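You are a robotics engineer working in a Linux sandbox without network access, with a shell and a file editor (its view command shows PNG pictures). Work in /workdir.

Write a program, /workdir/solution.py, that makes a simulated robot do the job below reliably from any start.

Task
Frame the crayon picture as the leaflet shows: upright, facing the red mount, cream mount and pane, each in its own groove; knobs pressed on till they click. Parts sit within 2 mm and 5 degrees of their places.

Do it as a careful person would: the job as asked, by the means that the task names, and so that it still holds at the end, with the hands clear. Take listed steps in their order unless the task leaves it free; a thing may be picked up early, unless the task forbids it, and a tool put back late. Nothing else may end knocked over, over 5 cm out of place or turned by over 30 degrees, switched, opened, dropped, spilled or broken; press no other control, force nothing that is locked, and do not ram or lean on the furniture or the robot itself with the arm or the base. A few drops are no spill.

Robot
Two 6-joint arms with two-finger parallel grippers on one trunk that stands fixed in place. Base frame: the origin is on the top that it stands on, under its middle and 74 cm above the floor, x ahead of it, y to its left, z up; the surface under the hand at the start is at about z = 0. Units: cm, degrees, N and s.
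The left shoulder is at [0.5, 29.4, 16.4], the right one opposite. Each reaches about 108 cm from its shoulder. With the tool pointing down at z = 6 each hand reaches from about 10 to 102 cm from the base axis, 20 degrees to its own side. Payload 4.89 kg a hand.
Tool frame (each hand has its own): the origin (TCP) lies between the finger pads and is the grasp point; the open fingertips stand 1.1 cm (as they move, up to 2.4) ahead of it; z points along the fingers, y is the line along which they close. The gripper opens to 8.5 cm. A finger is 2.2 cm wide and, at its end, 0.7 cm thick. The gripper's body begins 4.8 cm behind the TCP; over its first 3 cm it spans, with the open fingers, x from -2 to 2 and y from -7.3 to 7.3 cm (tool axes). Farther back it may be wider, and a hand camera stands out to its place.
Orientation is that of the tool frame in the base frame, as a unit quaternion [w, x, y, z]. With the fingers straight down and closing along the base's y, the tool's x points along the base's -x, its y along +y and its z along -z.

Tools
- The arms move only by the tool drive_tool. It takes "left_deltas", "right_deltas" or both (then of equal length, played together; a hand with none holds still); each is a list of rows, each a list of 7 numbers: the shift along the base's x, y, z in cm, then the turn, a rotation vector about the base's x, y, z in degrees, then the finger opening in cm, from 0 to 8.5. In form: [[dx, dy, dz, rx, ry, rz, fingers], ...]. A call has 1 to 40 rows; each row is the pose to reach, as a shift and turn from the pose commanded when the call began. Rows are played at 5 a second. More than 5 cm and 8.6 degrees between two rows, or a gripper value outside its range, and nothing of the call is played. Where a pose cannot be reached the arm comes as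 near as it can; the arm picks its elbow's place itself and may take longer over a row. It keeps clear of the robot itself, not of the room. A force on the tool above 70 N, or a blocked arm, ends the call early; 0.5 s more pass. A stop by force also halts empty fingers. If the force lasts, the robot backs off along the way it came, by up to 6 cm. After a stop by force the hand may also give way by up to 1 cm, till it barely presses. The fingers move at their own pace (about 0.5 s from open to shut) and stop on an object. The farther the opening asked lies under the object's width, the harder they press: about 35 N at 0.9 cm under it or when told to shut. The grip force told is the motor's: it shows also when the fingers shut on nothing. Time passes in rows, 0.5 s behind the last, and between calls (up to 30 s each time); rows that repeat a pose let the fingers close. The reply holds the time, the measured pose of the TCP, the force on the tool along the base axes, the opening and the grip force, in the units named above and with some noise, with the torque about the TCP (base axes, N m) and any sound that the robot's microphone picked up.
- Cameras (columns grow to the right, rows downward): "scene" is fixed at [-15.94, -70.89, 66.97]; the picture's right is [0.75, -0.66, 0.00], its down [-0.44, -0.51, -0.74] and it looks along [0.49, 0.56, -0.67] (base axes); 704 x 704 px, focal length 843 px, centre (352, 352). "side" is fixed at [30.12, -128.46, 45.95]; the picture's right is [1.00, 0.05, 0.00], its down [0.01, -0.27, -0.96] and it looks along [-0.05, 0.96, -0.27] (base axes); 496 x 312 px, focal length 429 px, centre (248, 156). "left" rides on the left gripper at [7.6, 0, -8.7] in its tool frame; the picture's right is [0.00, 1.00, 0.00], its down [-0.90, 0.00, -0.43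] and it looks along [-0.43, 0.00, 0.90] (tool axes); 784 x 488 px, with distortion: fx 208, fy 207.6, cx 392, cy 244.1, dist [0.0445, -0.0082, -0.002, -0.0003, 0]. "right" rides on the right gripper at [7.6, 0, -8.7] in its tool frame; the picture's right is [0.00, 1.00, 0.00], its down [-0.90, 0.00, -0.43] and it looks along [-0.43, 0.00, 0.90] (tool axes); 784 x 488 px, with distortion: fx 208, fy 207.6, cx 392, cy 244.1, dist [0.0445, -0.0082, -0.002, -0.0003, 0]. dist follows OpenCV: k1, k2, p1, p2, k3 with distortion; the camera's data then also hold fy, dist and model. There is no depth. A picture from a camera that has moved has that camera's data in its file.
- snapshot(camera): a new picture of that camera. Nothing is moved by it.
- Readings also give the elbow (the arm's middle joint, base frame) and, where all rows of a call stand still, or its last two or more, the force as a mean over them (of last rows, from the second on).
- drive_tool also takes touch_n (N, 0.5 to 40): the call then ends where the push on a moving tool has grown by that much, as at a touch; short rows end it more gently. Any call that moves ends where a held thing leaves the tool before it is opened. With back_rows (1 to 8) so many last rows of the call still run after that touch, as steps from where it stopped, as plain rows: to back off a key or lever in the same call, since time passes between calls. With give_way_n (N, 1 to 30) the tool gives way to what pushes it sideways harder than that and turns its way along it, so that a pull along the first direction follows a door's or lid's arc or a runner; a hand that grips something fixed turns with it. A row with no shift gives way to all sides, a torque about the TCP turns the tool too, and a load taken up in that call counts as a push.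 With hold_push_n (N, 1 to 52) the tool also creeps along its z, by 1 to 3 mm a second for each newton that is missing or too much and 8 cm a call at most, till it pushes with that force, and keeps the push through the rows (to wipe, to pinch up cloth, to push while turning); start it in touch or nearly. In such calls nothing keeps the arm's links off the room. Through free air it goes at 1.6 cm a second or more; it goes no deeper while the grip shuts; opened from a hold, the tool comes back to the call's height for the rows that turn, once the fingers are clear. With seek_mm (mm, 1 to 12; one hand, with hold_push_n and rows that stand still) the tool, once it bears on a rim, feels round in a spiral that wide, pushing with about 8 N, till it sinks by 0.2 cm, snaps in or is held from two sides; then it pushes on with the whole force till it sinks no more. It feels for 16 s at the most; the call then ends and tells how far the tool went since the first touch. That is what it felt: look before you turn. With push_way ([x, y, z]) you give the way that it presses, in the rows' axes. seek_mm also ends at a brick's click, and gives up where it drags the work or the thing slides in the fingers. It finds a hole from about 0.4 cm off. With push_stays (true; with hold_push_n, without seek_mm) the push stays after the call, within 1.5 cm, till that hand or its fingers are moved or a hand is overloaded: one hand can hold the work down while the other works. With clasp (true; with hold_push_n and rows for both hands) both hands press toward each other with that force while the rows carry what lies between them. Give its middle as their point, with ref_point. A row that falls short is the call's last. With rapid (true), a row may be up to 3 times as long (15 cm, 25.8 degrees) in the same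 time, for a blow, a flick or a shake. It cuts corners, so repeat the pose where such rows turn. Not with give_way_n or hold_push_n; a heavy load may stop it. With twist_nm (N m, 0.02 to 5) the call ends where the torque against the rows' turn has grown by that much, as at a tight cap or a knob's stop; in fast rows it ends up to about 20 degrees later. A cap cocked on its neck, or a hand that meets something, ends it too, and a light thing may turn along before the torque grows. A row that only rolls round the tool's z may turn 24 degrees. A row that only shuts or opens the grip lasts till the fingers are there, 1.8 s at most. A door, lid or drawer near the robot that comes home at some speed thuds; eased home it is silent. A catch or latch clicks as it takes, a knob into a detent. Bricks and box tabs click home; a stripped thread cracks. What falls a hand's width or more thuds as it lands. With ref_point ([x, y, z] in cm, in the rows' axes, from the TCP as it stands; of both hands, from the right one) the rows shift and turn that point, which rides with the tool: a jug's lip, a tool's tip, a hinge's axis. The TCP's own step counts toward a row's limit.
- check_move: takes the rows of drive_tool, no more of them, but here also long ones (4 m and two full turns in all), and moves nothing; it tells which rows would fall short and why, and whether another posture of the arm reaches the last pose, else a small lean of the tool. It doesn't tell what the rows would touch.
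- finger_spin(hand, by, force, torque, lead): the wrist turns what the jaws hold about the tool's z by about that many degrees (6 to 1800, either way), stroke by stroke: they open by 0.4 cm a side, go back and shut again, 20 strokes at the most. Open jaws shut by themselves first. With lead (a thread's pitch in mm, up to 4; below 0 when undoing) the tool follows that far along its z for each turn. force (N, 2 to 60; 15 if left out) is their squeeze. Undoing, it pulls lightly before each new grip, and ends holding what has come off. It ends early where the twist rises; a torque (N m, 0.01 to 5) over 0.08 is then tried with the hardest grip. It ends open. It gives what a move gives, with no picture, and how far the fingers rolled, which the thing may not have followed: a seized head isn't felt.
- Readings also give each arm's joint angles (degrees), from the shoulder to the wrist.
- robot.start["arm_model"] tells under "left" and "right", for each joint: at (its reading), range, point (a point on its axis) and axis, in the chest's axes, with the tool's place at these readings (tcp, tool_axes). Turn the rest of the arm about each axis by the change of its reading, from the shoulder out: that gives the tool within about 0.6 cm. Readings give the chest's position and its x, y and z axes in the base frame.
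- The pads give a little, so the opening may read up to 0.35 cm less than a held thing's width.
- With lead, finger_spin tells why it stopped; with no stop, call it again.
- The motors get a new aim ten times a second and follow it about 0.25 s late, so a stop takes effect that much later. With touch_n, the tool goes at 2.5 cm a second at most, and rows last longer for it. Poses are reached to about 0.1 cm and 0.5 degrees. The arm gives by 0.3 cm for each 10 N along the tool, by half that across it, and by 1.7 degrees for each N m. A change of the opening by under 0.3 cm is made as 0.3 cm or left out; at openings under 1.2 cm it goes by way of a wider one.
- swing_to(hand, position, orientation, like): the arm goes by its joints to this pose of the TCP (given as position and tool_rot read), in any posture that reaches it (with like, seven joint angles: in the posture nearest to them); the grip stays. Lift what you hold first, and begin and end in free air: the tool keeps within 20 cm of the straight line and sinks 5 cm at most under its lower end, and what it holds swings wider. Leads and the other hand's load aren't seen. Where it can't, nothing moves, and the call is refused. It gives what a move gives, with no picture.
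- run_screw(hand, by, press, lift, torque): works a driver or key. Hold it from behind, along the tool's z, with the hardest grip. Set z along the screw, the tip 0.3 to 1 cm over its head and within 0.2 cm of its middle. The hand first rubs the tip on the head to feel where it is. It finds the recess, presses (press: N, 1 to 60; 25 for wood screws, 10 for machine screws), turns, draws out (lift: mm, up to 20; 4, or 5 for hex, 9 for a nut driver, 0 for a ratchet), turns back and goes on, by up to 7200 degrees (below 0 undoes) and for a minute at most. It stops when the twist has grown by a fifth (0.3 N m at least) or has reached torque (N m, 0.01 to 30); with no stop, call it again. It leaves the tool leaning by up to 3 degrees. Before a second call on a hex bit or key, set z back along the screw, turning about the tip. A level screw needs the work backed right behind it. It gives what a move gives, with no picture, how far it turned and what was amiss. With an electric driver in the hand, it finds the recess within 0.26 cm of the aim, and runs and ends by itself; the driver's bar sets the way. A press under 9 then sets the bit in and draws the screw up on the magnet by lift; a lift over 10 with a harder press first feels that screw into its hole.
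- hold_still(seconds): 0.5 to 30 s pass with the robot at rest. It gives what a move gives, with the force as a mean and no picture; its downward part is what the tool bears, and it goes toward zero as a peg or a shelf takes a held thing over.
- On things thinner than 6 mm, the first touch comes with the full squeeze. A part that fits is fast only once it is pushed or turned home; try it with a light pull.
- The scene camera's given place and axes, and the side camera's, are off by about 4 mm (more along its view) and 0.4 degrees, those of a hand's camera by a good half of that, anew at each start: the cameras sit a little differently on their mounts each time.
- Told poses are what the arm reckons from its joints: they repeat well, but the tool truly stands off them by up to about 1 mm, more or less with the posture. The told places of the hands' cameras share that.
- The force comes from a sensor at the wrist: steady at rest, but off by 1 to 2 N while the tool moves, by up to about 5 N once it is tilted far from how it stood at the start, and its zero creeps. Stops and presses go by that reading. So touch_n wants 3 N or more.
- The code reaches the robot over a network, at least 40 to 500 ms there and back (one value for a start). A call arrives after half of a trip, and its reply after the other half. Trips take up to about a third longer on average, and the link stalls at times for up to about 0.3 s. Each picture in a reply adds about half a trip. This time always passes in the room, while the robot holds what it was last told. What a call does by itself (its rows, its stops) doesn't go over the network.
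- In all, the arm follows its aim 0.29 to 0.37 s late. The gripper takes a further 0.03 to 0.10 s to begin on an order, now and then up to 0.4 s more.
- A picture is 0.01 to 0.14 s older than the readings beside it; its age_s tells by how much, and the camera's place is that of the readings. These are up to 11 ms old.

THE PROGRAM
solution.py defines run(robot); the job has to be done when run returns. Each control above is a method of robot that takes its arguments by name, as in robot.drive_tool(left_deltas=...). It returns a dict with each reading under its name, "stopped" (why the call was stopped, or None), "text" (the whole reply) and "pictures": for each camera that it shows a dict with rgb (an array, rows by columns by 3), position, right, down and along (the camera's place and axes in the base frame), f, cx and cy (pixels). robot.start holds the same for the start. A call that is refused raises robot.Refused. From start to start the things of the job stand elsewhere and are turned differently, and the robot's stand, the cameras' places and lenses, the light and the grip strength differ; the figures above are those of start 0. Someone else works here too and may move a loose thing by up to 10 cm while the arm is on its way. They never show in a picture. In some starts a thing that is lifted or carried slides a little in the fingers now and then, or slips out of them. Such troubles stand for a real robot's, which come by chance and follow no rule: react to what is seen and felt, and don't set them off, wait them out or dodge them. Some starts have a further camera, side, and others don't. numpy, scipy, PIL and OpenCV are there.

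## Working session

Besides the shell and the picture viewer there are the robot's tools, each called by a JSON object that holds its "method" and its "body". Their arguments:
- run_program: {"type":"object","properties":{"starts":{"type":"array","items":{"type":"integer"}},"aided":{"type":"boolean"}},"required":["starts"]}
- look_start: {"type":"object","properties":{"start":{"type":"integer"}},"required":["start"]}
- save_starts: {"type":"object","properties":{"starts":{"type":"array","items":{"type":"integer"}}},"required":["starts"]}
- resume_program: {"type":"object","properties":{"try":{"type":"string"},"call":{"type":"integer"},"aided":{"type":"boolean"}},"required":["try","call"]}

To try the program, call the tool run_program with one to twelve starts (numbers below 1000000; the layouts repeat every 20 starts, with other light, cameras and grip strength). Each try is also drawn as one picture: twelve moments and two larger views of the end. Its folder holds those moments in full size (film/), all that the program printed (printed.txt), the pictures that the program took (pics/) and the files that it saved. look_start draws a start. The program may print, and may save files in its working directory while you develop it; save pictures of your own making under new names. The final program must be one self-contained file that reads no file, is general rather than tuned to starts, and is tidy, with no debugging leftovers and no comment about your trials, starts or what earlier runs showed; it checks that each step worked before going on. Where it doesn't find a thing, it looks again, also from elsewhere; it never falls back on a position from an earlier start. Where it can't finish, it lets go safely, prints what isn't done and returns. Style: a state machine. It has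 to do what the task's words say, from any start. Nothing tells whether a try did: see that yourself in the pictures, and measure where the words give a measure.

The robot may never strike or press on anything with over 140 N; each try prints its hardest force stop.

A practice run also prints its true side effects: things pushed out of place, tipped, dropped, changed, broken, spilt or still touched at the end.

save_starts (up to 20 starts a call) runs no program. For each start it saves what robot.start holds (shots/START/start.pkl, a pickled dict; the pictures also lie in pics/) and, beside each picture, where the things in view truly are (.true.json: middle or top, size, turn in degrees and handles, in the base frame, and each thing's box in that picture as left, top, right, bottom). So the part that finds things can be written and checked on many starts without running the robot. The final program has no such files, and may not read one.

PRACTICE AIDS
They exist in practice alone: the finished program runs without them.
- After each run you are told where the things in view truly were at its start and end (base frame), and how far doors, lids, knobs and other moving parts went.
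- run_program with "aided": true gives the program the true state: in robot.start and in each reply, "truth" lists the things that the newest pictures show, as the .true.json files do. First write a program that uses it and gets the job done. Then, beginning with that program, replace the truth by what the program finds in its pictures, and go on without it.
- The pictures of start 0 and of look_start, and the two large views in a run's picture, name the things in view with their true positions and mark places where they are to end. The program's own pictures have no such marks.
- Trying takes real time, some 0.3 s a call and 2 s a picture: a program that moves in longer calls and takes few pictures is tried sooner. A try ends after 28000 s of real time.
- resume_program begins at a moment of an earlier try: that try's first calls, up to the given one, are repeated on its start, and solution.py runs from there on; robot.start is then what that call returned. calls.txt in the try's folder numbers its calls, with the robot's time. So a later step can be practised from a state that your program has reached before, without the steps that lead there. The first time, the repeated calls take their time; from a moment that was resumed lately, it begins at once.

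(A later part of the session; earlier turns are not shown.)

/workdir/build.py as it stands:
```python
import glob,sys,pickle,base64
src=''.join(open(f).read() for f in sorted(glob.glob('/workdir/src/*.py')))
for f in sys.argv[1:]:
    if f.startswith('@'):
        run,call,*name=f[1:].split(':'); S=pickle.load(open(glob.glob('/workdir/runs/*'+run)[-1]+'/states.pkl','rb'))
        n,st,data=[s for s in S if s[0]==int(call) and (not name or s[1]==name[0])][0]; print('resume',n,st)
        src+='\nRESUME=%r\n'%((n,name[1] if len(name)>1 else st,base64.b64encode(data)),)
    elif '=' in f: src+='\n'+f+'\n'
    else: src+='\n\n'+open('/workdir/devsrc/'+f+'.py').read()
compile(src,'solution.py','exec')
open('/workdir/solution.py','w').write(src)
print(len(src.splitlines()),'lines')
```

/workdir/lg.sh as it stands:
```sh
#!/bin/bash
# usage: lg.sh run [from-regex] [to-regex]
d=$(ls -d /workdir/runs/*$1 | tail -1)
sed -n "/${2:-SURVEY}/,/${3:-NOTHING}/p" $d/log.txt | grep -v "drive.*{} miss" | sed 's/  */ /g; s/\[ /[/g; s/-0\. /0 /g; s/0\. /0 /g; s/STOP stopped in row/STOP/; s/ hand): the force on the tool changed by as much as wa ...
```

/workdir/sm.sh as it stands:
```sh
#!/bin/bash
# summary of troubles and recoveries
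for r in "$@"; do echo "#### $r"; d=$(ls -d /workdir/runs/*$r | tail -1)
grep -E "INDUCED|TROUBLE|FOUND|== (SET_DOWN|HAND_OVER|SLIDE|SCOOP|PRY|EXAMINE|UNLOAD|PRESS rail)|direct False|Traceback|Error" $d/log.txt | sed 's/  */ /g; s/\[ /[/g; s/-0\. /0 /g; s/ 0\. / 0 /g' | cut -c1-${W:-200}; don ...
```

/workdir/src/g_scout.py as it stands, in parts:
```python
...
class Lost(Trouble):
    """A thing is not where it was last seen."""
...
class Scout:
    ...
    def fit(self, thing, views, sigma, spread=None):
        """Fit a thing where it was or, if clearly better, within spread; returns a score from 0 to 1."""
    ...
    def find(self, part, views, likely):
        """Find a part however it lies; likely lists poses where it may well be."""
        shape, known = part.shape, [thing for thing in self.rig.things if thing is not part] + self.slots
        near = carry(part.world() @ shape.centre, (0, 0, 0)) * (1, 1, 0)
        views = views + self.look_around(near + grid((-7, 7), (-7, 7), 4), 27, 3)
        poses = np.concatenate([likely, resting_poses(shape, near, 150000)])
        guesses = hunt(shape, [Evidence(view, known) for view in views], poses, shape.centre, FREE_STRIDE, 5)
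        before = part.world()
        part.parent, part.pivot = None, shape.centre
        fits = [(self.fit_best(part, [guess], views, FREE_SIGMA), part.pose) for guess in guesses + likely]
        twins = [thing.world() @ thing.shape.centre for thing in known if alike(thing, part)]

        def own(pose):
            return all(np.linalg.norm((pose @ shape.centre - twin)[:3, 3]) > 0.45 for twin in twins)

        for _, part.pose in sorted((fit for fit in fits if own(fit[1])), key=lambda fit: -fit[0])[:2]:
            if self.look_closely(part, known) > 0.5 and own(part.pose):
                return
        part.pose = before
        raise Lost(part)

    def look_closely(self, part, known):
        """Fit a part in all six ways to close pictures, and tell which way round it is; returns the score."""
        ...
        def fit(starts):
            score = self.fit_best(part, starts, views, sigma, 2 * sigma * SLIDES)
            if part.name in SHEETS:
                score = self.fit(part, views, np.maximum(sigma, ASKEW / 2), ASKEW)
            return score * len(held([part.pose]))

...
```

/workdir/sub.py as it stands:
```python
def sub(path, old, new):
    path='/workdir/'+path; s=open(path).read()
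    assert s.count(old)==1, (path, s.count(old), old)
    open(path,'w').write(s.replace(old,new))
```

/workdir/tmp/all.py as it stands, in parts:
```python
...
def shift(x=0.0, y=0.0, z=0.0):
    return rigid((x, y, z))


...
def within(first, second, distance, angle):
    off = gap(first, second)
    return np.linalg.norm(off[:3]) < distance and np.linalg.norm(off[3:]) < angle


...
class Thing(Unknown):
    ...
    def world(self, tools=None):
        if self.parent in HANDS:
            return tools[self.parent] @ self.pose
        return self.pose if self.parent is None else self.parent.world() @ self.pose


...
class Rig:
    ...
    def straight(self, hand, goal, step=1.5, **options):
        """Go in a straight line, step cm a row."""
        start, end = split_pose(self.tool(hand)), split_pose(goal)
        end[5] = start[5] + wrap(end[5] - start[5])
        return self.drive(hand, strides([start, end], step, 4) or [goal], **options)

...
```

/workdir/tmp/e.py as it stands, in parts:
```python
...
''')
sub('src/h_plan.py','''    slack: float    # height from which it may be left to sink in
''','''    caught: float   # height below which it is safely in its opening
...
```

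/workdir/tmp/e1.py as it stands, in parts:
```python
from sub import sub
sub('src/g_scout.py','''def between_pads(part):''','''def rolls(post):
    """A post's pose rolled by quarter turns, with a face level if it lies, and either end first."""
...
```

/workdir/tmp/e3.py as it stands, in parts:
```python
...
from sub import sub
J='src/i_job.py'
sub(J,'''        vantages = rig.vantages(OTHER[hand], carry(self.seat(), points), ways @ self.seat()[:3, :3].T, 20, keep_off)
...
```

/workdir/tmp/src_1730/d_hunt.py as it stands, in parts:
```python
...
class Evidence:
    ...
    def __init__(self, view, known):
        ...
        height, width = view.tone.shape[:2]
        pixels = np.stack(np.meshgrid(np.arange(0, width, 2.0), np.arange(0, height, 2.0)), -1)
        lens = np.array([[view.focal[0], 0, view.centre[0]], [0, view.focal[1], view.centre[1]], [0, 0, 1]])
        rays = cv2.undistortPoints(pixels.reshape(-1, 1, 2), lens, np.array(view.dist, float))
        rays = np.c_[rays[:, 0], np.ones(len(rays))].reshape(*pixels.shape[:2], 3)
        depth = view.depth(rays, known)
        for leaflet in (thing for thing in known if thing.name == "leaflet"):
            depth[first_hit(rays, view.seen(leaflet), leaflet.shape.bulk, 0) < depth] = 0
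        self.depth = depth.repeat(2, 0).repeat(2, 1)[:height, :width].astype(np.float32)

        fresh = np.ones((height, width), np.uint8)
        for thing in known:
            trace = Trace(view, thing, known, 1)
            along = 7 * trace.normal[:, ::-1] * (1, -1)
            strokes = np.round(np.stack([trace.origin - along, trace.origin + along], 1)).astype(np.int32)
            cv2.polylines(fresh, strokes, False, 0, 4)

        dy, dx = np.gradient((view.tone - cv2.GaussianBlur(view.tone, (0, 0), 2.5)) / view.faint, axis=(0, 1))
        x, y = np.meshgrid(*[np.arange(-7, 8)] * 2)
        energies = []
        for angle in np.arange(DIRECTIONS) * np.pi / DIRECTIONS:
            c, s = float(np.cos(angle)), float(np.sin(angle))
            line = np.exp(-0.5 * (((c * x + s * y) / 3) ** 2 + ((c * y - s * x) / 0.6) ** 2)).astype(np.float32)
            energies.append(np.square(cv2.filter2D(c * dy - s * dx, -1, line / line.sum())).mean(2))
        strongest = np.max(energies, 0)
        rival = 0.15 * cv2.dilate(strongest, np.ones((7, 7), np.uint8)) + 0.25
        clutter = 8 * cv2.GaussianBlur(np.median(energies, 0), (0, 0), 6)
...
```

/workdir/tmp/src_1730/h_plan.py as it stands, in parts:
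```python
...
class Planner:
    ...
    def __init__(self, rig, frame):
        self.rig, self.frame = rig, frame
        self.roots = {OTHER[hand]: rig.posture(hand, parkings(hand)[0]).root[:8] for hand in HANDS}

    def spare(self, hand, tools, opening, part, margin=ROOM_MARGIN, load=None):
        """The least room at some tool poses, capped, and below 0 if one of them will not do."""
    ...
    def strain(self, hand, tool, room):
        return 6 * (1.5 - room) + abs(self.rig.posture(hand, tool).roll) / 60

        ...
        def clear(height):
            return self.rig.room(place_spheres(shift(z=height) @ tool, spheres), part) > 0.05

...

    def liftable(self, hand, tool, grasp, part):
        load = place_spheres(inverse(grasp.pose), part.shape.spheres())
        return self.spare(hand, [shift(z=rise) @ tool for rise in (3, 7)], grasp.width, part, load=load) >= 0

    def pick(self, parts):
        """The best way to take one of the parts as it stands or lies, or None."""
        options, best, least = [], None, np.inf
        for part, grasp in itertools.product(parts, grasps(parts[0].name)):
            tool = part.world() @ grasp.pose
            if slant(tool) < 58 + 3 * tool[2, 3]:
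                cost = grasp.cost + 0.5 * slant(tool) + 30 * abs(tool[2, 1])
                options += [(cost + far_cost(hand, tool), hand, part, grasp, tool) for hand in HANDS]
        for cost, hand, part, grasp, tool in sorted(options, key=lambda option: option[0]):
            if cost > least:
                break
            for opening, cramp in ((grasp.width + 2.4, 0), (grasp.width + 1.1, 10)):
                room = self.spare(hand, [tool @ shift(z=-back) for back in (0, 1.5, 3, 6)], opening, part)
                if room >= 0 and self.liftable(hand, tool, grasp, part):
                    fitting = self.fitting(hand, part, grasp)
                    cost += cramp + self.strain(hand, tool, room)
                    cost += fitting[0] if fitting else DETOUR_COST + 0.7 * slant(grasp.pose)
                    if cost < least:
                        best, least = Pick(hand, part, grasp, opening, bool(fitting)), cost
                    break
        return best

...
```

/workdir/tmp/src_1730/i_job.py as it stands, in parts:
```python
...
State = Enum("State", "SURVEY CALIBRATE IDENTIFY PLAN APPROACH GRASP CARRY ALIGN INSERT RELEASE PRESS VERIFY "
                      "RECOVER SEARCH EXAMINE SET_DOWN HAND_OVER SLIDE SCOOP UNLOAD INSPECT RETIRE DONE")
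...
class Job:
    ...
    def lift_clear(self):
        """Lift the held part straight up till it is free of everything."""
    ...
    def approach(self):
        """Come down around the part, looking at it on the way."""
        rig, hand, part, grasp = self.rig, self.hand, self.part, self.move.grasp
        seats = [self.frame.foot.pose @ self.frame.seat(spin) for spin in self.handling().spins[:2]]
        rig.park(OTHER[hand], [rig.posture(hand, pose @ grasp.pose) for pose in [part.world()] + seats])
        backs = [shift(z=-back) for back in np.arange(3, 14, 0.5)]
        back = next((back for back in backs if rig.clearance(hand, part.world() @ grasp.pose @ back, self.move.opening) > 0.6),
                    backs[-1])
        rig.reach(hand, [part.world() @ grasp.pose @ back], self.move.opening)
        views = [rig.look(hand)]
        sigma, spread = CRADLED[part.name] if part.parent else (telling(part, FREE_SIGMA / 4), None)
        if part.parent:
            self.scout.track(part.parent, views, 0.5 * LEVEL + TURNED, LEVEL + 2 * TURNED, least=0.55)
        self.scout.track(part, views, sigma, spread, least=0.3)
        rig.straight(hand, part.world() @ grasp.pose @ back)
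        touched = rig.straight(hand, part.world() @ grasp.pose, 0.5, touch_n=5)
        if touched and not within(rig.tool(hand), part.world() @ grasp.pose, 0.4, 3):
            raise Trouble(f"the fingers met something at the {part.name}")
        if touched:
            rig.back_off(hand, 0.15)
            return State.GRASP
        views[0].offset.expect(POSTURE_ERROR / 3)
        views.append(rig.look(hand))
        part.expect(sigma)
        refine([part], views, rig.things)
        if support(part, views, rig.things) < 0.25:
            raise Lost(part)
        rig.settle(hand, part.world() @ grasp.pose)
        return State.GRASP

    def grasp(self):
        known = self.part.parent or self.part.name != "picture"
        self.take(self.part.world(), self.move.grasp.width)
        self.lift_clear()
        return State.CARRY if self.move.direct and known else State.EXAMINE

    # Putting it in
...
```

```bash
cd /workdir && cut -c1-260 tmp/r205.txt tmp/r200.txt
```

```text
037_start205 53 post PLAN [ 30.6 -38.8   2.8] z [-0.12 -0.99  0.  ] y [-0.99  0.12  0.01] score 0.75 84s [([40.4, -33.1, 8.8], -96.0, 0), ([30.4, -40.1, 2.8], -150.0, 90)]
037_start205 90 post PLAN [ 30.6 -38.8   2.9] z [-0.11 -0.99  0.  ] y [-0.99  0.11 -0.  ] score 0.83 80s [([40.4, -33.1, 8.8], -96.0, 0), ([30.5, -40.1, 2.8], -103.0, 90)]
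037_start205 115 post PLAN [ 30.6 -38.8   2.8] z [-0.11 -0.99  0.  ] y [-0.99  0.11  0.01] score 0.74 84s [([40.4, -33.1, 8.8], -96.0, 0), ([30.5, -40.1, 2.8], -103.0, 90)]
037_start205 158 post PLAN [ 30.5 -38.8   2.8] z [-0.12 -0.99  0.  ] y [-0.99  0.12  0.  ] score 0.84 73s [([40.4, -33.1, 8.8], -96.0, 0), ([30.4, -40.1, 2.8], -103.0, 90)]
037_start205 182 post PLAN [ 30.5 -38.8   2.8] z [-0.12 -0.99  0.  ] y [-0.99  0.12  0.01] score 0.77 70s [([40.4, -33.1, 8.8], -96.0, 0), ([30.4, -40.1, 2.8], -103.0, 90)]
037_start205 207 post PLAN [ 30.5 -38.8   2.8] z [-0.12 -0.99  0.  ] y [-0.99  0.12  0.  ] score 0.78 59s [([40.4, -33.1, 8.8], -96.0, 0), ([30.4, -40.1, 2.8], -103.0, 90)]
037_start205 243 post PLAN [ 30.6 -38.8   2.9] z [-0.12 -0.99  0.  ] y [-0.99  0.12 -0.  ] score 0.78 59s [([40.4, -33.1, 8.8], -96.0, 0), ([30.4, -40.1, 2.8], -103.0, 90)]
037_start205 269 post PLAN [ 30.5 -38.8   2.8] z [-0.11 -0.99  0.  ] y [-0.99  0.11  0.01] score 0.77 59s [([40.4, -33.1, 8.8], -96.0, 0), ([30.4, -40.1, 2.8], -103.0, 90)]
037_start200 54 post PLAN [26.5 -8.9  4.4] z [0.22 0.98 0.  ] y [ 0.  0. -1.] score 0.82 83s [([35.1, -35.0, 8.8], -84.0, 0), ([26.7, -7.7, 4.4], -13.0, 90)]
037_start200 152 post PLAN [ 35.1 -35.    7.5] z [-0. -0.  1.] y [1.   0.08 0.  ] score 0.84 84s [([35.0, -35.0, 8.8], -85.0, 0), ([20.9, -5.4, 9.4], 0.0, 0)]
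037_start200 330 rail PLAN [ 28.5 -26.4   3.8] z [-0.  0.  1.] y [ 0.11 -0.99  0.  ] score 0.82 88s [([28.5, -26.4, 3.9], 6.0, 0)]
037_start200 495 knob PLAN [ 28.6 -31.4   2.8] z [0.02 0.02 1.  ] y [ 0.    1.   -0.02] score 0.81 41s [([23.1, -36.3, 2.7], -84.0, 0), ([28.6, -31.4, 2.7], -89.0, 0)]
037_start200 560 knob PLAN [ 25.7 -29.1   2.7] z [-0.01  0.04 -1.  ] y [ 0.   -1.   -0.04] score 0.76 39s [([25.7, -29.1, 2.7], -84.0, 180), ([39.2, -5.2, 17.3], -88.0, 0)]
037_start200 611 knob PLAN [ 35.4 -18.1   1.1] z [ 0.02  1.   -0.05] y [-0.    0.05  1.  ] score 0.80 41s [([35.4, -18.1, 1.1], 179.0, 90), ([39.2, -5.2, 17.3], -88.0, 0)]
037_start200 666 knob PLAN [ 40.4 -18.    0.9] z [0.   0.02 1.  ] y [-0.    1.   -0.02] score 0.79 36s [([40.3, -18.0, 0.9], 48.0, 0), ([39.2, -5.2, 17.3], -88.0, 0)]
```

```bash
cd /workdir && cat > tmp/e2.py <<'EOF'
from sub import sub
sub('src/g_scout.py','''        for _, part.pose in sorted((fit for fit in fits if own(fit[1])), key=lambda fit: -fit[0])[:2]:
            if self.look_closely(part, known) > 0.5 and own(part.pose):
                return
        part.pose = before
        raise Lost(part)
''','''        closer = [(0.5, before)]
        for _, part.pose in sorted((fit for fit in fits if own(fit[1])), key=lambda fit: -fit[0])[:2]:
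            closer.append((self.look_closely(part, known) * own(part.pose), part.pose))
            if closer[-1][0] > 0.62:
                break
        part.pose = max(closer, key=lambda fit: fit[0])[1]
        if part.pose is before:
            raise Lost(part)
''')
sub('src/d_hunt.py','''np.arange(-7, 8)''','''np.arange(-5, 6)''')
sub('src/d_hunt.py','''.astype(np.float32)
            energies.append(''','''.astype(np.float32)
            line[line < 0.1] = 0
            energies.append(''')
sub('src/h_plan.py','''        self.rig, self.frame = rig, frame
''','''        self.rig, self.frame, self.tried = rig, frame, []
''')
sub('src/h_plan.py','''            for opening, cramp in ((grasp.width + 2.4, 0), (grasp.width + 1.1, 10)):
                room = self.spare(hand, [tool @ shift(z=-back) for back in (0, 1.5, 3, 6)], opening, part)
                if room >= 0 and self.liftable(hand, tool, grasp, part):
                    fitting = self.fitting(hand, part, grasp)
                    cost += cramp + self.strain(hand, tool, room)
''','''            for play, cramp in ((2.4, 0), (1.1, 10), (0.6, 30)):
                opening = grasp.width + play
                room = self.spare(hand, [tool @ shift(z=-back) for back in (0, 1.5, 3, 6)], opening, part)
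                if room >= 0 and self.spare(hand, [tool], opening + 0.7, part) >= 0:
                    if not self.liftable(hand, tool, grasp, part):
                        break
                    fitting = self.fitting(hand, part, grasp)
                    cost += cramp + self.strain(hand, tool, room) + self.staleness(tool)
''')
sub('src/h_plan.py','''    def liftable(self''','''    def staleness(self, tool):
        """A cost for a pose like those from which the part has been tried in vain."""
        return 40 * sum(within(pose, tool, 2.0, 25) for pose in self.tried)

    def liftable(self''')
sub('src/i_job.py','''        touched = rig.straight(hand, part.world() @ grasp.pose, 0.5, touch_n=5)
''','''        self.planner.tried.append(part.world() @ grasp.pose)
        touched = rig.straight(hand, part.world() @ grasp.pose, 0.5, touch_n=5)
''')
sub('src/i_job.py','''        self.lift_clear()
        return State.CARRY if self.move.direct''','''        self.lift_clear()
        self.planner.tried.clear()
        return State.CARRY if self.move.direct''')
EOF
PYTHONPATH=/workdir ./py tmp/e2.py && cat tmp/dry.py | head -40
```

```text
from dev import *
import dev,sys,time
def layout(n,rng=None):
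    s,T,V=load_start(n)
    foot=[t for t in T if t.name=='foot'][0]; leaf=[t for t in T if t.name=='leaflet']
    boards=[t for t in T if t.name=='board']; rail=[t for t in T if t.name=='rail'][0]; post=[t for t in T if t.name=='post'][0]
    pb=min([Thing('board',flat(*rail.pose[:2,3],0,yaw_of(rail.pose)+d)@shift(8)) for d in (90,-90)],key=lambda b:np.linalg.norm((b.pose-post.pose)[:2,3]))
    sh=[t for t in T if t.name in SHEETS]; c=np.mean([t.pose[:3,3] for t in sh],0); cream=[t for t in sh if t.name=='cream mount'][0]
    sb=min([Thing('board',flat(c[0],c[1],0,yaw_of(sh[0].pose)+d)@shift(y=1.2)) for d in (0,180)],key=lambda b:min([np.linalg.norm((b.pose-x.pose)[:2,3]) for x in boards]+[9]))
    parts=[Thing(nm,p,pb) for nm,p in CRADLES]
    sheets=[Thing(t.name,inverse(sb.pose)@t.pose,sb) for t in T if t.name in SHEETS]
    return [foot]+leaf+[pb,sb]+parts+sheets
class DryRig(Rig):
    def look(s,hand):
        v=type('V',(),{})(); v.offset=Unknown(np.eye(4)); v.tools=s.tools(); v.tool=lambda h:v.tools[h]; return v
    def lower(s,hand,depth,step,force):
        Rig.lower(s,hand,depth,step,force); s.clicks+=force==5; return force==5
for nm in ('track','track_held','glance','track_seated','relocate','find'): setattr(Scout,nm,lambda *a,**k:None)
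Scout.fit=lambda *a,**k:1
dev.refine=lambda *a,**k:[1]; dev.support=lambda *a,**k:1; dev.sky=lambda *a:1; dev.Rig=DryRig
Job.holds=lambda s,h,w:(s.rig.robot.O.__setitem__(h,w),s.rig.reading.__setitem__(h+'_grip_width',w),True)[2]
_dt=Fake.drive_tool
def dt(s,**k):
    O=dict(s.O); r=_dt(s,**k)
    for h in HANDS:
        if s.job.rig.load(h): s.O[h]=s.job.width
    return s.read()
Fake.drive_tool=dt
def make(n):
    f=Fake(); job=Job(f); f.job=job; job.rig.things=layout(n); job.frame=Frame(job.rig.things[0]); job.planner=Planner(job.rig,job.frame); job.ready=True
    return job
def go(job,stop=lambda j,s:False,limit=3,state=State.PLAN):
    out=[]; bad=0
    while state is not State.DONE and not stop(job,state):
        try:
            nxt=getattr(job,state.name.lower())()
            if state is State.PLAN and nxt is State.APPROACH: out.append('%s:%s%s(%.0f)'%(job.part.name[:4],job.hand[0],'' if job.move.direct else '*',job.move.grasp.cost))
            elif nxt.name in ('SET_DOWN','HAND_OVER','SLIDE','SCOOP','PRY'): out.append(nxt.name)
            if state is State.CARRY and nxt is State.ALIGN and job.rig.tool(OTHER[job.hand])[2,3]>39: out.append('nohelper')
            state=nxt
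```

```bash
cd /workdir && (./py tmp/dry.py 0 1 2 3 4 5 6 7 8 9 > tmp/d1.txt 2>&1 & ./py tmp/dry.py 10 11 12 13 14 15 16 17 18 19 > tmp/d2.txt 2>&1; wait); cut -c1-200 tmp/d1.txt tmp/d2.txt
```

```text
0 post:r(0) post:r(0) pict:l(0) red :l(0) crea:l(0) pane:l(0) rail:r(0) knob:r(15) knob:r(15) 27s
1 post:r(0) post:r(0) pict:l(0) red :l(0) crea:l(0) pane:l(0) rail:r(0) knob:r(0) knob:r(5) 38s
2 post:r(0) post:r(0) pict:l(0) red :l(0) crea:r(36) pane:l(0) rail:r(0) knob:r(0) knob:r(0) 53s
3 post:r(0) post:r(0) pict:l(0) red :l(0) crea:l(10) pane:l(0) rail:r(0) knob:r(5) knob:r(5) 49s
4 post:r(0) post:r(0) pict:l(0) red :l(0) crea:l(14) pane:l(0) rail:r(0) knob:r(0) knob:r(0) 52s
5 post:r(0) post:r(0) pict:l(0) red :l(0) crea:l(5) pane:l(0) rail:r(0) knob:r(0) knob:r(5) 47s
6 post:r(0) post:r(0) pict:l(0) red :l(0) crea:l(10) pane:l(0) rail:r(0) knob:r(0) knob:r(0) 41s
7 post:r(0) post:r(0) pict:l(0) red :l(0) crea:l(22) pane:l(0) rail:r(0) knob:r(0) knob:r(5) 41s
8 post:r(0) post:r(0) pict:l(5) red :l(0) crea:l(73) pane:l(0) rail:r(0) knob:r(0) knob:r(5) 50s
9 post:r(0) post:r(0) pict:l(0) red :l(0) crea:l(0) pane:l(0) rail:r(0) knob:r(0) knob:r(5) 33s
10 post:r(0) post:r(0) pict:l(0) red :l(0) crea:l(9) pane:l(0) rail:r(0) knob:r(5) knob:r(5) 27s
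11 post:r(0) post:r(0) pict:l(0) red :l(0) crea:l(5) pane:l(0) rail:r(0) knob:r(5) knob:r(5) 33s
12 post:r(0) post:r(0) pict:l(0) red :l(0) crea:l(41) pane:l(0) rail:r(0) knob:r(0) knob:r(0) 61s
13 post:r(0) post:r(0) pict:l(0) red :l(0) crea:l(5) pane:l(0) rail:r(0) knob:r(0) knob:r(0) 54s
14 post:r(0) post:r(0) pict:l(5) red :l(0) crea:l(52) pane:l(0) rail:r(0) knob:r(5) knob:r(5) 56s
15 post:r(0) post:r(0) pict:l(5) red :l(0) crea:l(22) pane:l(0) rail:r(0) knob:r(5) knob:r(19) 48s
16 post:r(0) post:r(0) pict:l(0) red :l(0) crea:l(5) pane:l(0) rail:r(0) knob:r(0) knob:r(0) 42s
17 post:r(0) post:r(0) pict:l(0) red :l(0) crea:l(0) pane:l(0) rail:r(0) knob:r(0) knob:r(5) 53s
18 post:r(0) post:r(0) pict:l(0) red :l(0) crea:l(5) pane:l(0) rail:r(0) knob:r(0) knob:r(0) 45s
19 post:r(0) post:r(0) pict:l(0) red :l(0) crea:l(0) pane:l(0) rail:r(0) knob:r(5) knob:r(5) 20s
```

```bash
cd /workdir && python3 build.py log drop 'DROP_PARTS=(2,3,4,5)' 'MOST_ATTEMPTS=8'
```

```text
2527 lines
```

{"method": "run_program", "body": {"starts": [201,206,213], "aided": true}}

```text
start 201: the program ran to its end; ended at 1332 s after 437 calls; force stops 0; side effects: none; picture: runs/038_start201/film.png
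truly, at the start (base frame, cm): slate frame foot middle [31.3, 2.1, 1.3], turned -24.0 degrees; grooved frame post middle [40.8, -33.3, 8.8], turned -95.0 degrees; grooved frame post middle [40.2, -40.8, 8.8], turned -95.0 degrees; frame top rail middle [35.4, -25.9, 3.3], turned -5.0 degrees; mounted crayon picture middle [30.1, 28.8, 6.7], turned -81.0 degrees; red window mount middle [42.4, 30.7, 6.6], turned -81.0 degrees; cream window mount middle [24.0, 27.8, 6.6], turned -81.0 degrees; acrylic pane middle [36.2, 29.7, 6.6], turned -81.0 degrees; brass frame knob middle [28.9, -32.3, 2.7], turned -95.0 degrees; brass frame knob middle [28.2, -39.8, 2.7], turned -95.0 degrees; picture frame leaflet middle [62.6, 1.7, 13.3], turned -91.0 degrees; frame parts board middle [34.8, -33.8, 1.6], turned -95.0 degrees; sheet board middle [34.1, 29.4, 0.9], turned -81.0 degrees
truly, at the end (base frame, cm): slate frame foot middle [31.3, 2.1, 1.3], turned -24.0 degrees; grooved frame post middle [39.5, -1.5, 9.4], turned 156.0 degrees; grooved frame post middle [23.1, 5.7, 9.4], turned -24.0 degrees; frame top rail middle [35.4, -25.9, 3.3], turned -5.0 degrees; mounted crayon picture middle [31.8, 3.1, 8.7], turned -24.0 degrees; red window mount middle [45.2, 26.9, 1.9], turned -79.0 degrees; cream window mount middle [25.9, 27.4, 6.6], turned -79.0 degrees; acrylic pane middle [38.4, 29.9, 6.7], turned -79.0 degrees; brass frame knob middle [28.9, -32.3, 2.7], turned -95.0 degrees; brass frame knob middle [28.2, -39.8, 2.7], turned -95.0 degrees; sheet board middle [36.4, 29.5, 0.9], turned -79.0 degrees; frame parts board middle [34.8, -33.8, 1.6], turned -95.0 degrees
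carry: the left arm did not arrive (dropped)
carry: the left arm did not arrive (dropped)
grasp: the fingers did not get the red mount
grasp: the fingers did not get the red mount
grasp: the fingers did not get the red mount
Not done: the red mount is not put in; the cream mount is not put in; the pane is not put in; the rail is not put in; the knob is not put in; the knob is not put in
mounted 3 clicks 0

start 206: the program ran to its end; ended at 1782 s after 573 calls; force stops 0; side effects: none; picture: runs/038_start206/film.png
truly, at the start (base frame, cm): slate frame foot middle [39.2, 4.6, 1.3], turned -68.0 degrees; grooved frame post middle [43.7, -35.0, 8.8], turned -95.0 degrees; grooved frame post middle [43.1, -42.5, 8.8], turned -95.0 degrees; frame top rail middle [38.4, -27.5, 3.3], turned -5.0 degrees; mounted crayon picture middle [28.8, 38.2, 6.7], turned -74.0 degrees; red window mount middle [40.8, 41.7, 6.6], turned -74.0 degrees; cream window mount middle [22.9, 36.5, 6.6], turned -74.0 degrees; acrylic pane middle [34.8, 39.9, 6.6], turned -74.0 degrees; brass frame knob middle [31.8, -33.9, 2.7], turned -95.0 degrees; brass frame knob middle [31.1, -41.3, 2.7], turned -95.0 degrees; picture frame leaflet middle [62.0, 1.5, 13.3], turned -90.0 degrees; frame parts board middle [37.7, -35.4, 1.6], turned -95.0 degrees
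truly, at the end (base frame, cm): slate frame foot middle [39.2, 4.6, 1.3], turned -68.0 degrees; grooved frame post middle [35.8, 13.0, 9.4], turned -68.0 degrees; grooved frame post middle [42.6, -3.7, 9.4], turned 112.0 degrees; frame top rail middle [38.4, -27.5, 3.3], turned -5.0 degrees; mounted crayon picture middle [40.1, 5.1, 8.7], turned -68.0 degrees; red window mount middle [39.5, 4.7, 8.7], turned -68.0 degrees; cream window mount middle [38.8, 4.5, 8.7], turned 112.0 degrees; acrylic pane middle [38.3, 4.2, 8.7], turned 112.0 degrees; brass frame knob middle [31.8, -33.9, 2.7], turned -95.0 degrees; brass frame knob middle [31.1, -41.3, 2.7], turned -95.0 degrees; frame parts board middle [37.7, -35.4, 1.6], turned -95.0 degrees; sheet board middle [32.7, 39.3, 0.9], turned -74.0 degrees
carry: the left arm did not arrive (dropped)
carry: the left arm did not arrive (dropped)
carry: the left arm did not arrive (dropped)
carry: the left arm did not arrive (dropped)
verify: the pane is not in its place
plan: there is no clear grasp for the pane
plan: there is no clear grasp for the pane
search: the pane is not where it was
plan: there is no clear grasp for the pane
plan: there is no clear grasp for the pane
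search: the pane is not where it was
Not done: the pane is not put in; the rail is not put in; the knob is not put in; the knob is not put in
mounted 5 clicks 0

start 213: the program ran to its end; ended at 973 s after 319 calls; force stops 0; side effects: none; picture: runs/038_start213/film.png
truly, at the start (base frame, cm): slate frame foot middle [39.4, 10.5, 1.3], turned 102.0 degrees; grooved frame post middle [39.2, -19.9, 8.8], turned -76.0 degrees; grooved frame post middle [41.0, -27.2, 8.8], turned -76.0 degrees; frame top rail middle [31.6, -14.6, 3.3], turned 14.0 degrees; mounted crayon picture middle [32.0, 44.3, 6.7], turned -86.0 degrees; red window mount middle [44.5, 45.3, 6.6], turned -86.0 degrees; cream window mount middle [25.9, 43.9, 6.6], turned -86.0 degrees; acrylic pane middle [38.2, 44.8, 6.6], turned -86.0 degrees; brass frame knob middle [27.6, -22.9, 2.7], turned -76.0 degrees; brass frame knob middle [29.4, -30.1, 2.7], turned -76.0 degrees; picture frame leaflet middle [62.5, 7.5, 13.3], turned -90.0 degrees; sheet board middle [36.1, 44.6, 0.9], turned -86.0 degrees; frame parts board middle [33.6, -22.4, 1.6], turned -76.0 degrees
truly, at the end (base frame, cm): slate frame foot middle [39.4, 10.5, 1.3], turned 102.0 degrees; grooved frame post middle [37.6, 19.3, 9.4], turned -78.0 degrees; grooved frame post middle [41.3, 1.7, 9.4], turned 102.0 degrees; frame top rail middle [31.6, -14.6, 3.3], turned 14.0 degrees; mounted crayon picture middle [35.3, 44.5, 7.0], turned -86.0 degrees; red window mount middle [44.5, 45.3, 6.6], turned -86.0 degrees; cream window mount middle [25.9, 43.9, 6.6], turned -86.0 degrees; acrylic pane middle [38.3, 44.8, 6.6], turned -86.0 degrees; brass frame knob middle [27.6, -22.9, 2.7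], turned -76.0 degrees; brass frame knob middle [29.4, -30.1, 2.7], turned -76.0 degrees; sheet board middle [36.1, 44.6, 0.9], turned -86.0 degrees; frame parts board middle [33.6, -22.4, 1.6], turned -76.0 degrees; picture frame leaflet middle [62.5, 7.5, 13.3], turned -90.0 degrees
carry: the left arm did not arrive (dropped)
plan: there is no clear grasp for the picture
plan: there is no clear grasp for the picture
search: the picture is not where it was
plan: there is no clear grasp for the picture
search: the picture is not where it was
search: the picture is not where it was
plan: there is no clear grasp for the picture
Not done: the picture is not put in; the red mount is not put in; the cream mount is not put in; the pane is not put in; the rail is not put in; the knob is not put in; the knob is not put in
mounted 2 clicks 0
```

```bash
cd /workdir && W=230 ./sm.sh 038_start201 038_start206 038_start213
```

```text
#### 038_start201
 215.1 INDUCED DROP picture 0.94 [31.47 6.61 19.64]
 215.1 !! TROUBLE the left arm did not arrive (dropped)
 307.1 FOUND picture [29.12 8.18 5.06] z axis [0.25 0.51 -0.82] y axis [-0.36 -0.74 -0.57] [([29.1, 8.2, 5.0], -26.0, 35)]
 307.1 plan left picture grasp [0.1 0 0.82 0 152. -180. ] open 2.6 direct False
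 343.6 == EXAMINE picture left call 142 cpu 78
 439.4 INDUCED DROP red mount 0.27 [40.03 25.24 19.68]
 439.4 !! TROUBLE the left arm did not arrive (dropped)
 530.0 FOUND red mount [39.38 26.73 6.8 ] z axis [-0.55 -0.08 0.83] y axis [-0.82 -0.13 -0.56] [([39.5, 26.7, 6.8], -81.0, 34)]
 567.3 !! TROUBLE the fingers did not get the red mount
 654.7 FOUND red mount [40.1 26.82 6.79] z axis [-0.54 -0.08 0.84] y axis [-0.82 -0.14 -0.55] [([40.1, 26.8, 6.8], -81.0, 33)]
 682.8 !! TROUBLE the fingers did not get the red mount
 770.0 FOUND red mount [41.18 26.8 6.78] z axis [-0.54 -0.1 0.84] y axis [0.82 0.15 0.55] [([41.2, 26.8, 6.8], -80.0, 34)]
 804.3 !! TROUBLE the fingers did not get the red mount
 901.4 FOUND red mount [45.22 27.09 1.94] z axis [-0.98 -0.2 0.01] y axis [0.01 0 1. ] [([45.2, 27.1, 1.9], -79.0, 90)]
 901.4 == SLIDE red mount right call 321 cpu 262
1014.3 FOUND red mount [45.17 26.98 1.89] z axis [-0.98 -0.2 0.01] y axis [-0.01 0 -1. ] [([45.2, 27.0, 1.9], -79.0, 90)]
1014.3 == SLIDE red mount right call 352 cpu 314
1151.5 FOUND red mount [45.14 26.96 1.86] z axis [-0.98 -0.19 0 ] y axis [0. 0 1.] [([45.1, 26.9, 1.9], -79.0, 90)]
1151.5 == SLIDE red mount right call 387 cpu 367
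1270.2 FOUND red mount [45.14 26.91 1.95] z axis [-0.98 -0.2 0.01] y axis [0.01 0 1. ] [([45.1, 26.9, 1.9], -79.0, 90)]
1270.2 == SLIDE red mount right call 420 cpu 408
1301.6 == UNLOAD red mount right call 426 cpu 411
#### 038_start206
 259.9 INDUCED DROP picture 0.57 [34.3 21.53 19.6 ]
 259.9 !! TROUBLE the left arm did not arrive (dropped)
 360.2 FOUND picture [36.07 26.03 7.33] z axis [0.49 0.23 0.84] y axis [-0.8 -0.27 0.54] [([36.1, 26.0, 7.3], -69.0, 33)]
 390.0 == EXAMINE picture left call 145 cpu 78
 477.2 INDUCED DROP red mount 0.05 [40.12 41.5 19.63]
 477.2 !! TROUBLE the left arm did not arrive (dropped)
 573.5 FOUND red mount [40.3 41.7 6.51] z axis [-0.03 -0.01 1. ] y axis [-0.96 -0.28 -0.04] [([40.3, 41.6, 6.7], -74.0, 2)]
 668.4 INDUCED DROP cream mount 0.76 [35.1 12.01 21.14]
 668.4 !! TROUBLE the left arm did not arrive (dropped)
 762.7 FOUND cream mount [41.26 22.62 2.17] z axis [-0.09 -0.99 0.07] y axis [0.2 0.05 0.98] [([41.3, 22.6, 2.2], -6.0, 94)]
 762.7 == SCOOP cream mount right call 267 cpu 181
 802.4 == EXAMINE cream mount right call 278 cpu 183
 821.4 == HAND_OVER cream mount right call 284 cpu 187
 932.3 INDUCED DROP pane 0.63 [36.77 17.85 19.14]
 932.3 !! TROUBLE the left arm did not arrive (dropped)
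1027.0 FOUND pane [35.22 22.06 8.34] z axis [-0.13 0.02 0.99] y axis [0.93 0.35 0.11] [([35.2, 22.1, 8.3], -70.0, 7)]
1096.8 !! TROUBLE the pane is not in its place
1215.2 FOUND pane [38.47 4.62 8.7 ] z axis [0.05 0.02 1. ] y axis [-0.93 -0.38 0.05] [([38.3, 4.2, 8.7], 112.0, 0)]
1215.2 !! TROUBLE there is no clear grasp for the pane
1305.0 FOUND pane [38.75 4.11 8.19] z axis [0.02 0 1. ] y axis [-0.93 -0.38 0.02] [([38.3, 4.2, 8.7], 112.0, 0)]
1305.0 !! TROUBLE there is no clear grasp for the pane
1419.1 !! TROUBLE the pane is not where it was
1523.3 FOUND pane [39.59 3.02 -0.13] z axis [-0.9 -0.36 0.26] y axis [-0.24 -0.1 -0.97] [([38.3, 4.2, 8.7], 112.0, 0)]
1523.3 !! TROUBLE there is no clear grasp for the pane
1649.8 FOUND pane [38.7 4.7 7.94] z axis [-0.05 -0.01 1. ] y axis [0.93 0.37 0.05] [([38.3, 4.2, 8.7], 112.0, 0)]
1649.8 !! TROUBLE there is no clear grasp for the pane
1748.1 !! TROUBLE the pane is not where it was
1748.1 == UNLOAD pane left call 562 cpu 484
#### 038_start213
 244.4 INDUCED DROP picture 0.10 [32.3 43.18 21.61]
 244.4 !! TROUBLE the left arm did not arrive (dropped)
 332.2 FOUND picture [35.23 44.52 7.04] z axis [0.53 0.03 0.85] y axis [-0.85 -0.06 0.53] [([35.3, 44.5, 7.0], -86.0, 32)]
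 332.2 !! TROUBLE there is no clear grasp for the picture
 428.5 FOUND picture [35.26 44.48 7.07] z axis [0.53 0.04 0.85] y axis [-0.85 -0.06 0.53] [([35.3, 44.5, 7.0], -86.0, 32)]
 428.5 !! TROUBLE there is no clear grasp for the picture
 550.4 !! TROUBLE the picture is not where it was
 635.0 FOUND picture [35.26 44.52 6.93] z axis [0.54 0.04 0.84] y axis [-0.84 -0.06 0.54] [([35.3, 44.5, 7.0], -86.0, 32)]
 635.0 !! TROUBLE there is no clear grasp for the picture
 747.0 !! TROUBLE the picture is not where it was
 841.6 !! TROUBLE the picture is not where it was
 928.0 FOUND picture [35.29 44.46 7.11] z axis [0.53 0.04 0.84] y axis [-0.84 -0.06 0.54] [([35.3, 44.5, 7.0], -86.0, 32)]
 928.0 !! TROUBLE there is no clear grasp for the picture
 928.0 == UNLOAD picture left call 305 cpu 315
```

View /workdir/runs/038_start201/film.png

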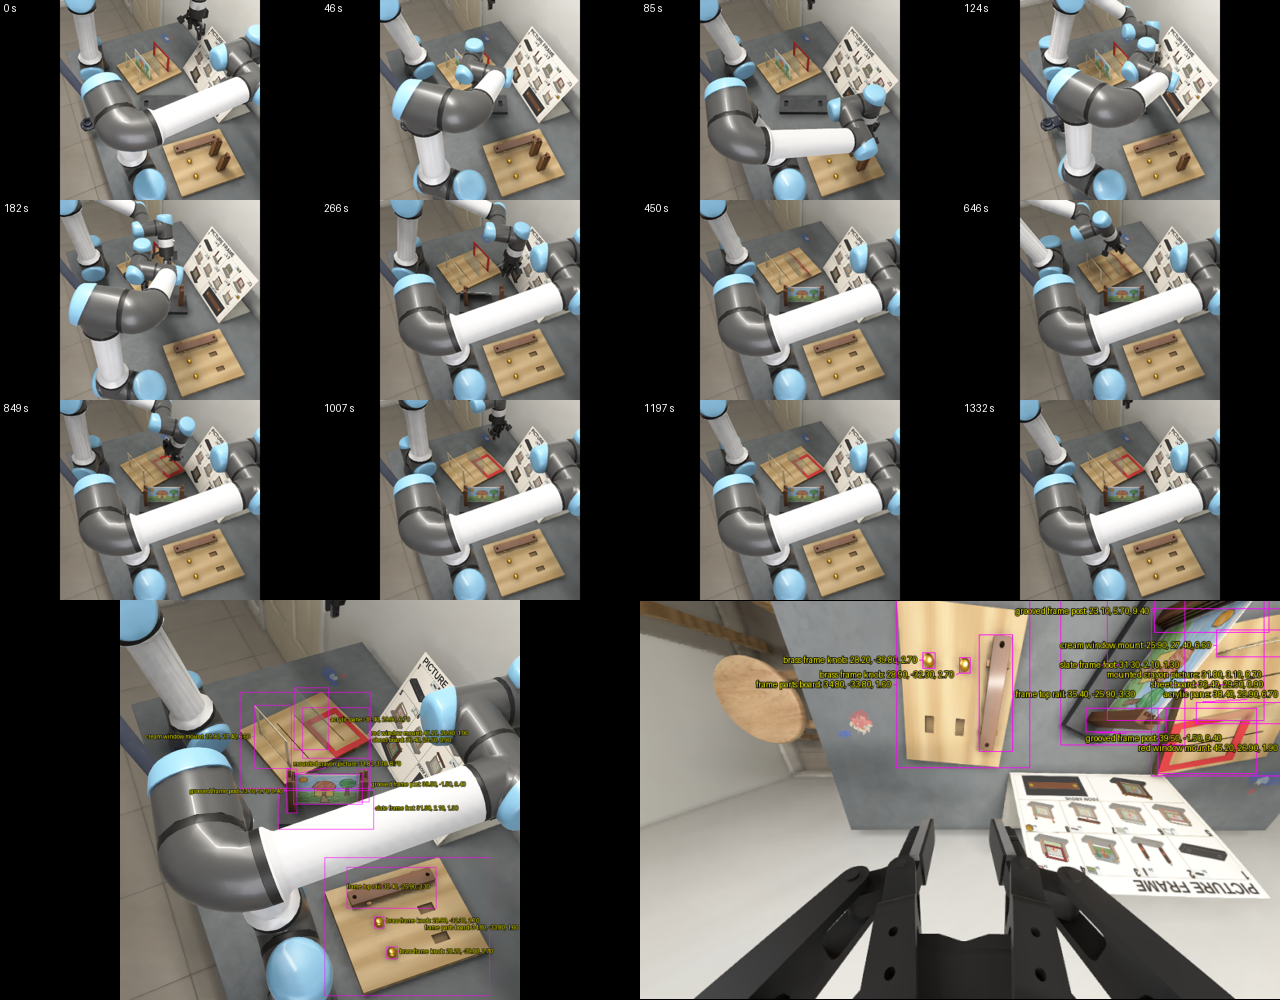

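```bash
cd /workdir && W=210 ./lg.sh 038_start201 "FOUND red" "== SEARCH" | head -30; echo; W=210 ./lg.sh 038_start201 "== SLIDE" "== SEARCH" | head -24
```

```text
 530.0 FOUND red mount [39.38 26.73 6.8 ] z axis [-0.55 -0.08 0.83] y axis [-0.82 -0.13 -0.56] [([39.5, 26.7, 6.8], -81.0, 34)]
 530.0 misfit red mount [2.33 -25.41 -1.92 -30.76 17.15 -55.75]
 530.0 == PLAN red mount left call 203 cpu 132
 530.0 plan left red mount grasp [-6.24 0 12.66 0 -10 0 ] open 2.6 direct True
 530.0 == APPROACH red mount left call 203 cpu 135
 544.1 fit#310 red mount [62] 0.77 moved [0 -0.02 0 -0.47 -0.03 -0.67]
 548.4 drive left {'touch_n': 5} miss [-0.11 0.04 0 0.23 0.04 -0.05] F [-0.7 -0.8 -0.7] open 2.60 
 554.2 == GRASP red mount left call 214 cpu 135
 567.3 drive left {'touch_n': 15} miss [-0.01 0.01 0.14 1.21 -0.38 -0.01] F [-0.4 -0.2 -1. ] open 2.65 
 567.3 !! TROUBLE the fingers did not get the red mount
 567.3 == RECOVER red mount left call 218 cpu 135
 569.9 drive left {'touch_n': 15} miss [0.04 -0.05 0.06 0 0 0 ] F [-0.9 -0.4 -1.2] open 2.65 
 573.6 drive left {'touch_n': 15} miss [-0.06 0.07 0.01 0 0 0 ] F [-1.1 -0.1 -1.1] open 2.65 
 573.6 == SEARCH red mount left call 220 cpu 135
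 654.7 FOUND red mount [40.1 26.82 6.79] z axis [-0.54 -0.08 0.84] y axis [-0.82 -0.14 -0.55] [([40.1, 26.8, 6.8], -81.0, 33)]
 654.7 misfit red mount [1.69 -25.8 -1.93 -30.06 17.17 -55.47]
 654.7 == PLAN red mount left call 245 cpu 173
 654.7 plan right red mount grasp [-6.24 0 12.66 0 -10 180 ] open 2.6 direct True
 654.7 == APPROACH red mount right call 245 cpu 176
 670.6 fit#394 red mount [74] 0.88 moved [0.01 0.02 0 0.01 -0.02 0.18]
 675.2 drive right {'touch_n': 5} miss [0.05 0 0 -0.07 0.03 -0.02] F [-0.9 -0.6 0.3] open 2.60 
 675.2 == GRASP red mount right call 251 cpu 177
 682.8 drive right {'touch_n': 15} miss [-0.02 -0.04 -0.04 0 0 0 ] F [-0.7 -0.4 0.3] open 2.65 
 682.8 !! TROUBLE the fingers did not get the red mount
 682.8 == RECOVER red mount right call 255 cpu 177
 685.3 drive right {'touch_n': 15} miss [-0.01 0.03 0.06 -0.11 -0.07 -0.05] F [-1. -0.2 0.4] open 2.65 
 689.0 drive right {'touch_n': 15} miss [-0.03 0 -0.05 0.1 0.1 -0.04] F [-0.9 -0.5 0.1] open 2.65 
 689.0 == SEARCH red mount right call 257 cpu 177
 770.0 FOUND red mount [41.18 26.8 6.78] z axis [-0.54 -0.1 0.84] y axis [0.82 0.15 0.55] [([41.2, 26.8, 6.8], -80.0, 34)]
 770.0 misfit red mount [-0.7 26.24 -1.94 30.44 -16.45 -54.57]

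 901.4 == SLIDE red mount right call 321 cpu 262
 925.3 drive right {'touch_n': 4} miss [0.01 0 -0.57 0.01 -0.11 -0.22] F [0 -0.1 1.2] open 4.03 STOP 14 (right) touch
 928.0 drive right {'hold_push_n': 5} miss [0.11 -0.03 0.02 -0.05 0.46 0 ] F [2.4 0.8 5.8] open 4.03 
 930.9 == SEARCH red mount right call 327 cpu 265
1014.3 == SLIDE red mount right call 352 cpu 314
1041.6 drive right {'touch_n': 4} miss [0.04 -0.03 -0.62 0.1 0.13 0.19] F [0.5 0.3 0.9] open 4.03 STOP 13 (right) touch
1044.3 drive right {'hold_push_n': 5} miss [0.09 -0.03 0.01 0.09 0.24 -0.11] F [2.1 2.1 6.1] open 4.03 
1047.2 == SEARCH red mount right call 358 cpu 316
1151.5 == SLIDE red mount right call 387 cpu 367
1180.7 drive right {'touch_n': 4} miss [0.03 -0.02 -0.62 -0.02 0.23 0.32] F [0.7 0.3 1.1] open 4.03 STOP 13 (right) touch
1183.4 drive right {'hold_push_n': 5} miss [0.02 0.05 0 -0.01 0.11 0 ] F [3.3 1.5 5.5] open 4.03 
1186.3 == SEARCH red mount right call 394 cpu 369
1270.2 == SLIDE red mount right call 420 cpu 408
1295.9 drive right {'touch_n': 4} miss [-0.03 -0.03 -0.56 0 0 0.06] F [0.6 -0.2 1.8] open 4.03 STOP 13 (right) touch
1298.7 drive right {'hold_push_n': 5} miss [0.16 -0.02 0.02 -0.03 0.34 0 ] F [2.6 0.8 4.5] open 4.03 
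1301.6 == UNLOAD red mount right call 426 cpu 411
1301.6 == INSPECT red mount right call 426 cpu 411
1325.7 fit#778 foot [128, 129, 130] 0.86 moved [-0.03 0.02 -0.03 0 0.01 0 ]
1325.7 fit#780 post [128, 129, 130] 0.89 moved [0.01 0 0.02 -0.03 0.04 0.2 ]
1325.7 misfit post [-0.03 -0.04 0.01 0.07 -0.03 -0.21]
1325.7 fit#782 post [128, 129, 130] 0.83 moved [0.04 0.03 0.01 0.13 0.01 -0.16]
1325.7 misfit post [0.02 0.04 0.01 0 0.03 -0.07]
1325.7 fit#784 picture [128, 129, 130] 0.90 moved [0 0 0 0.01 0.04 0.16]
1325.7 misfit picture [0.01 -0.04 0 0.09 0.03 -0.09]
```

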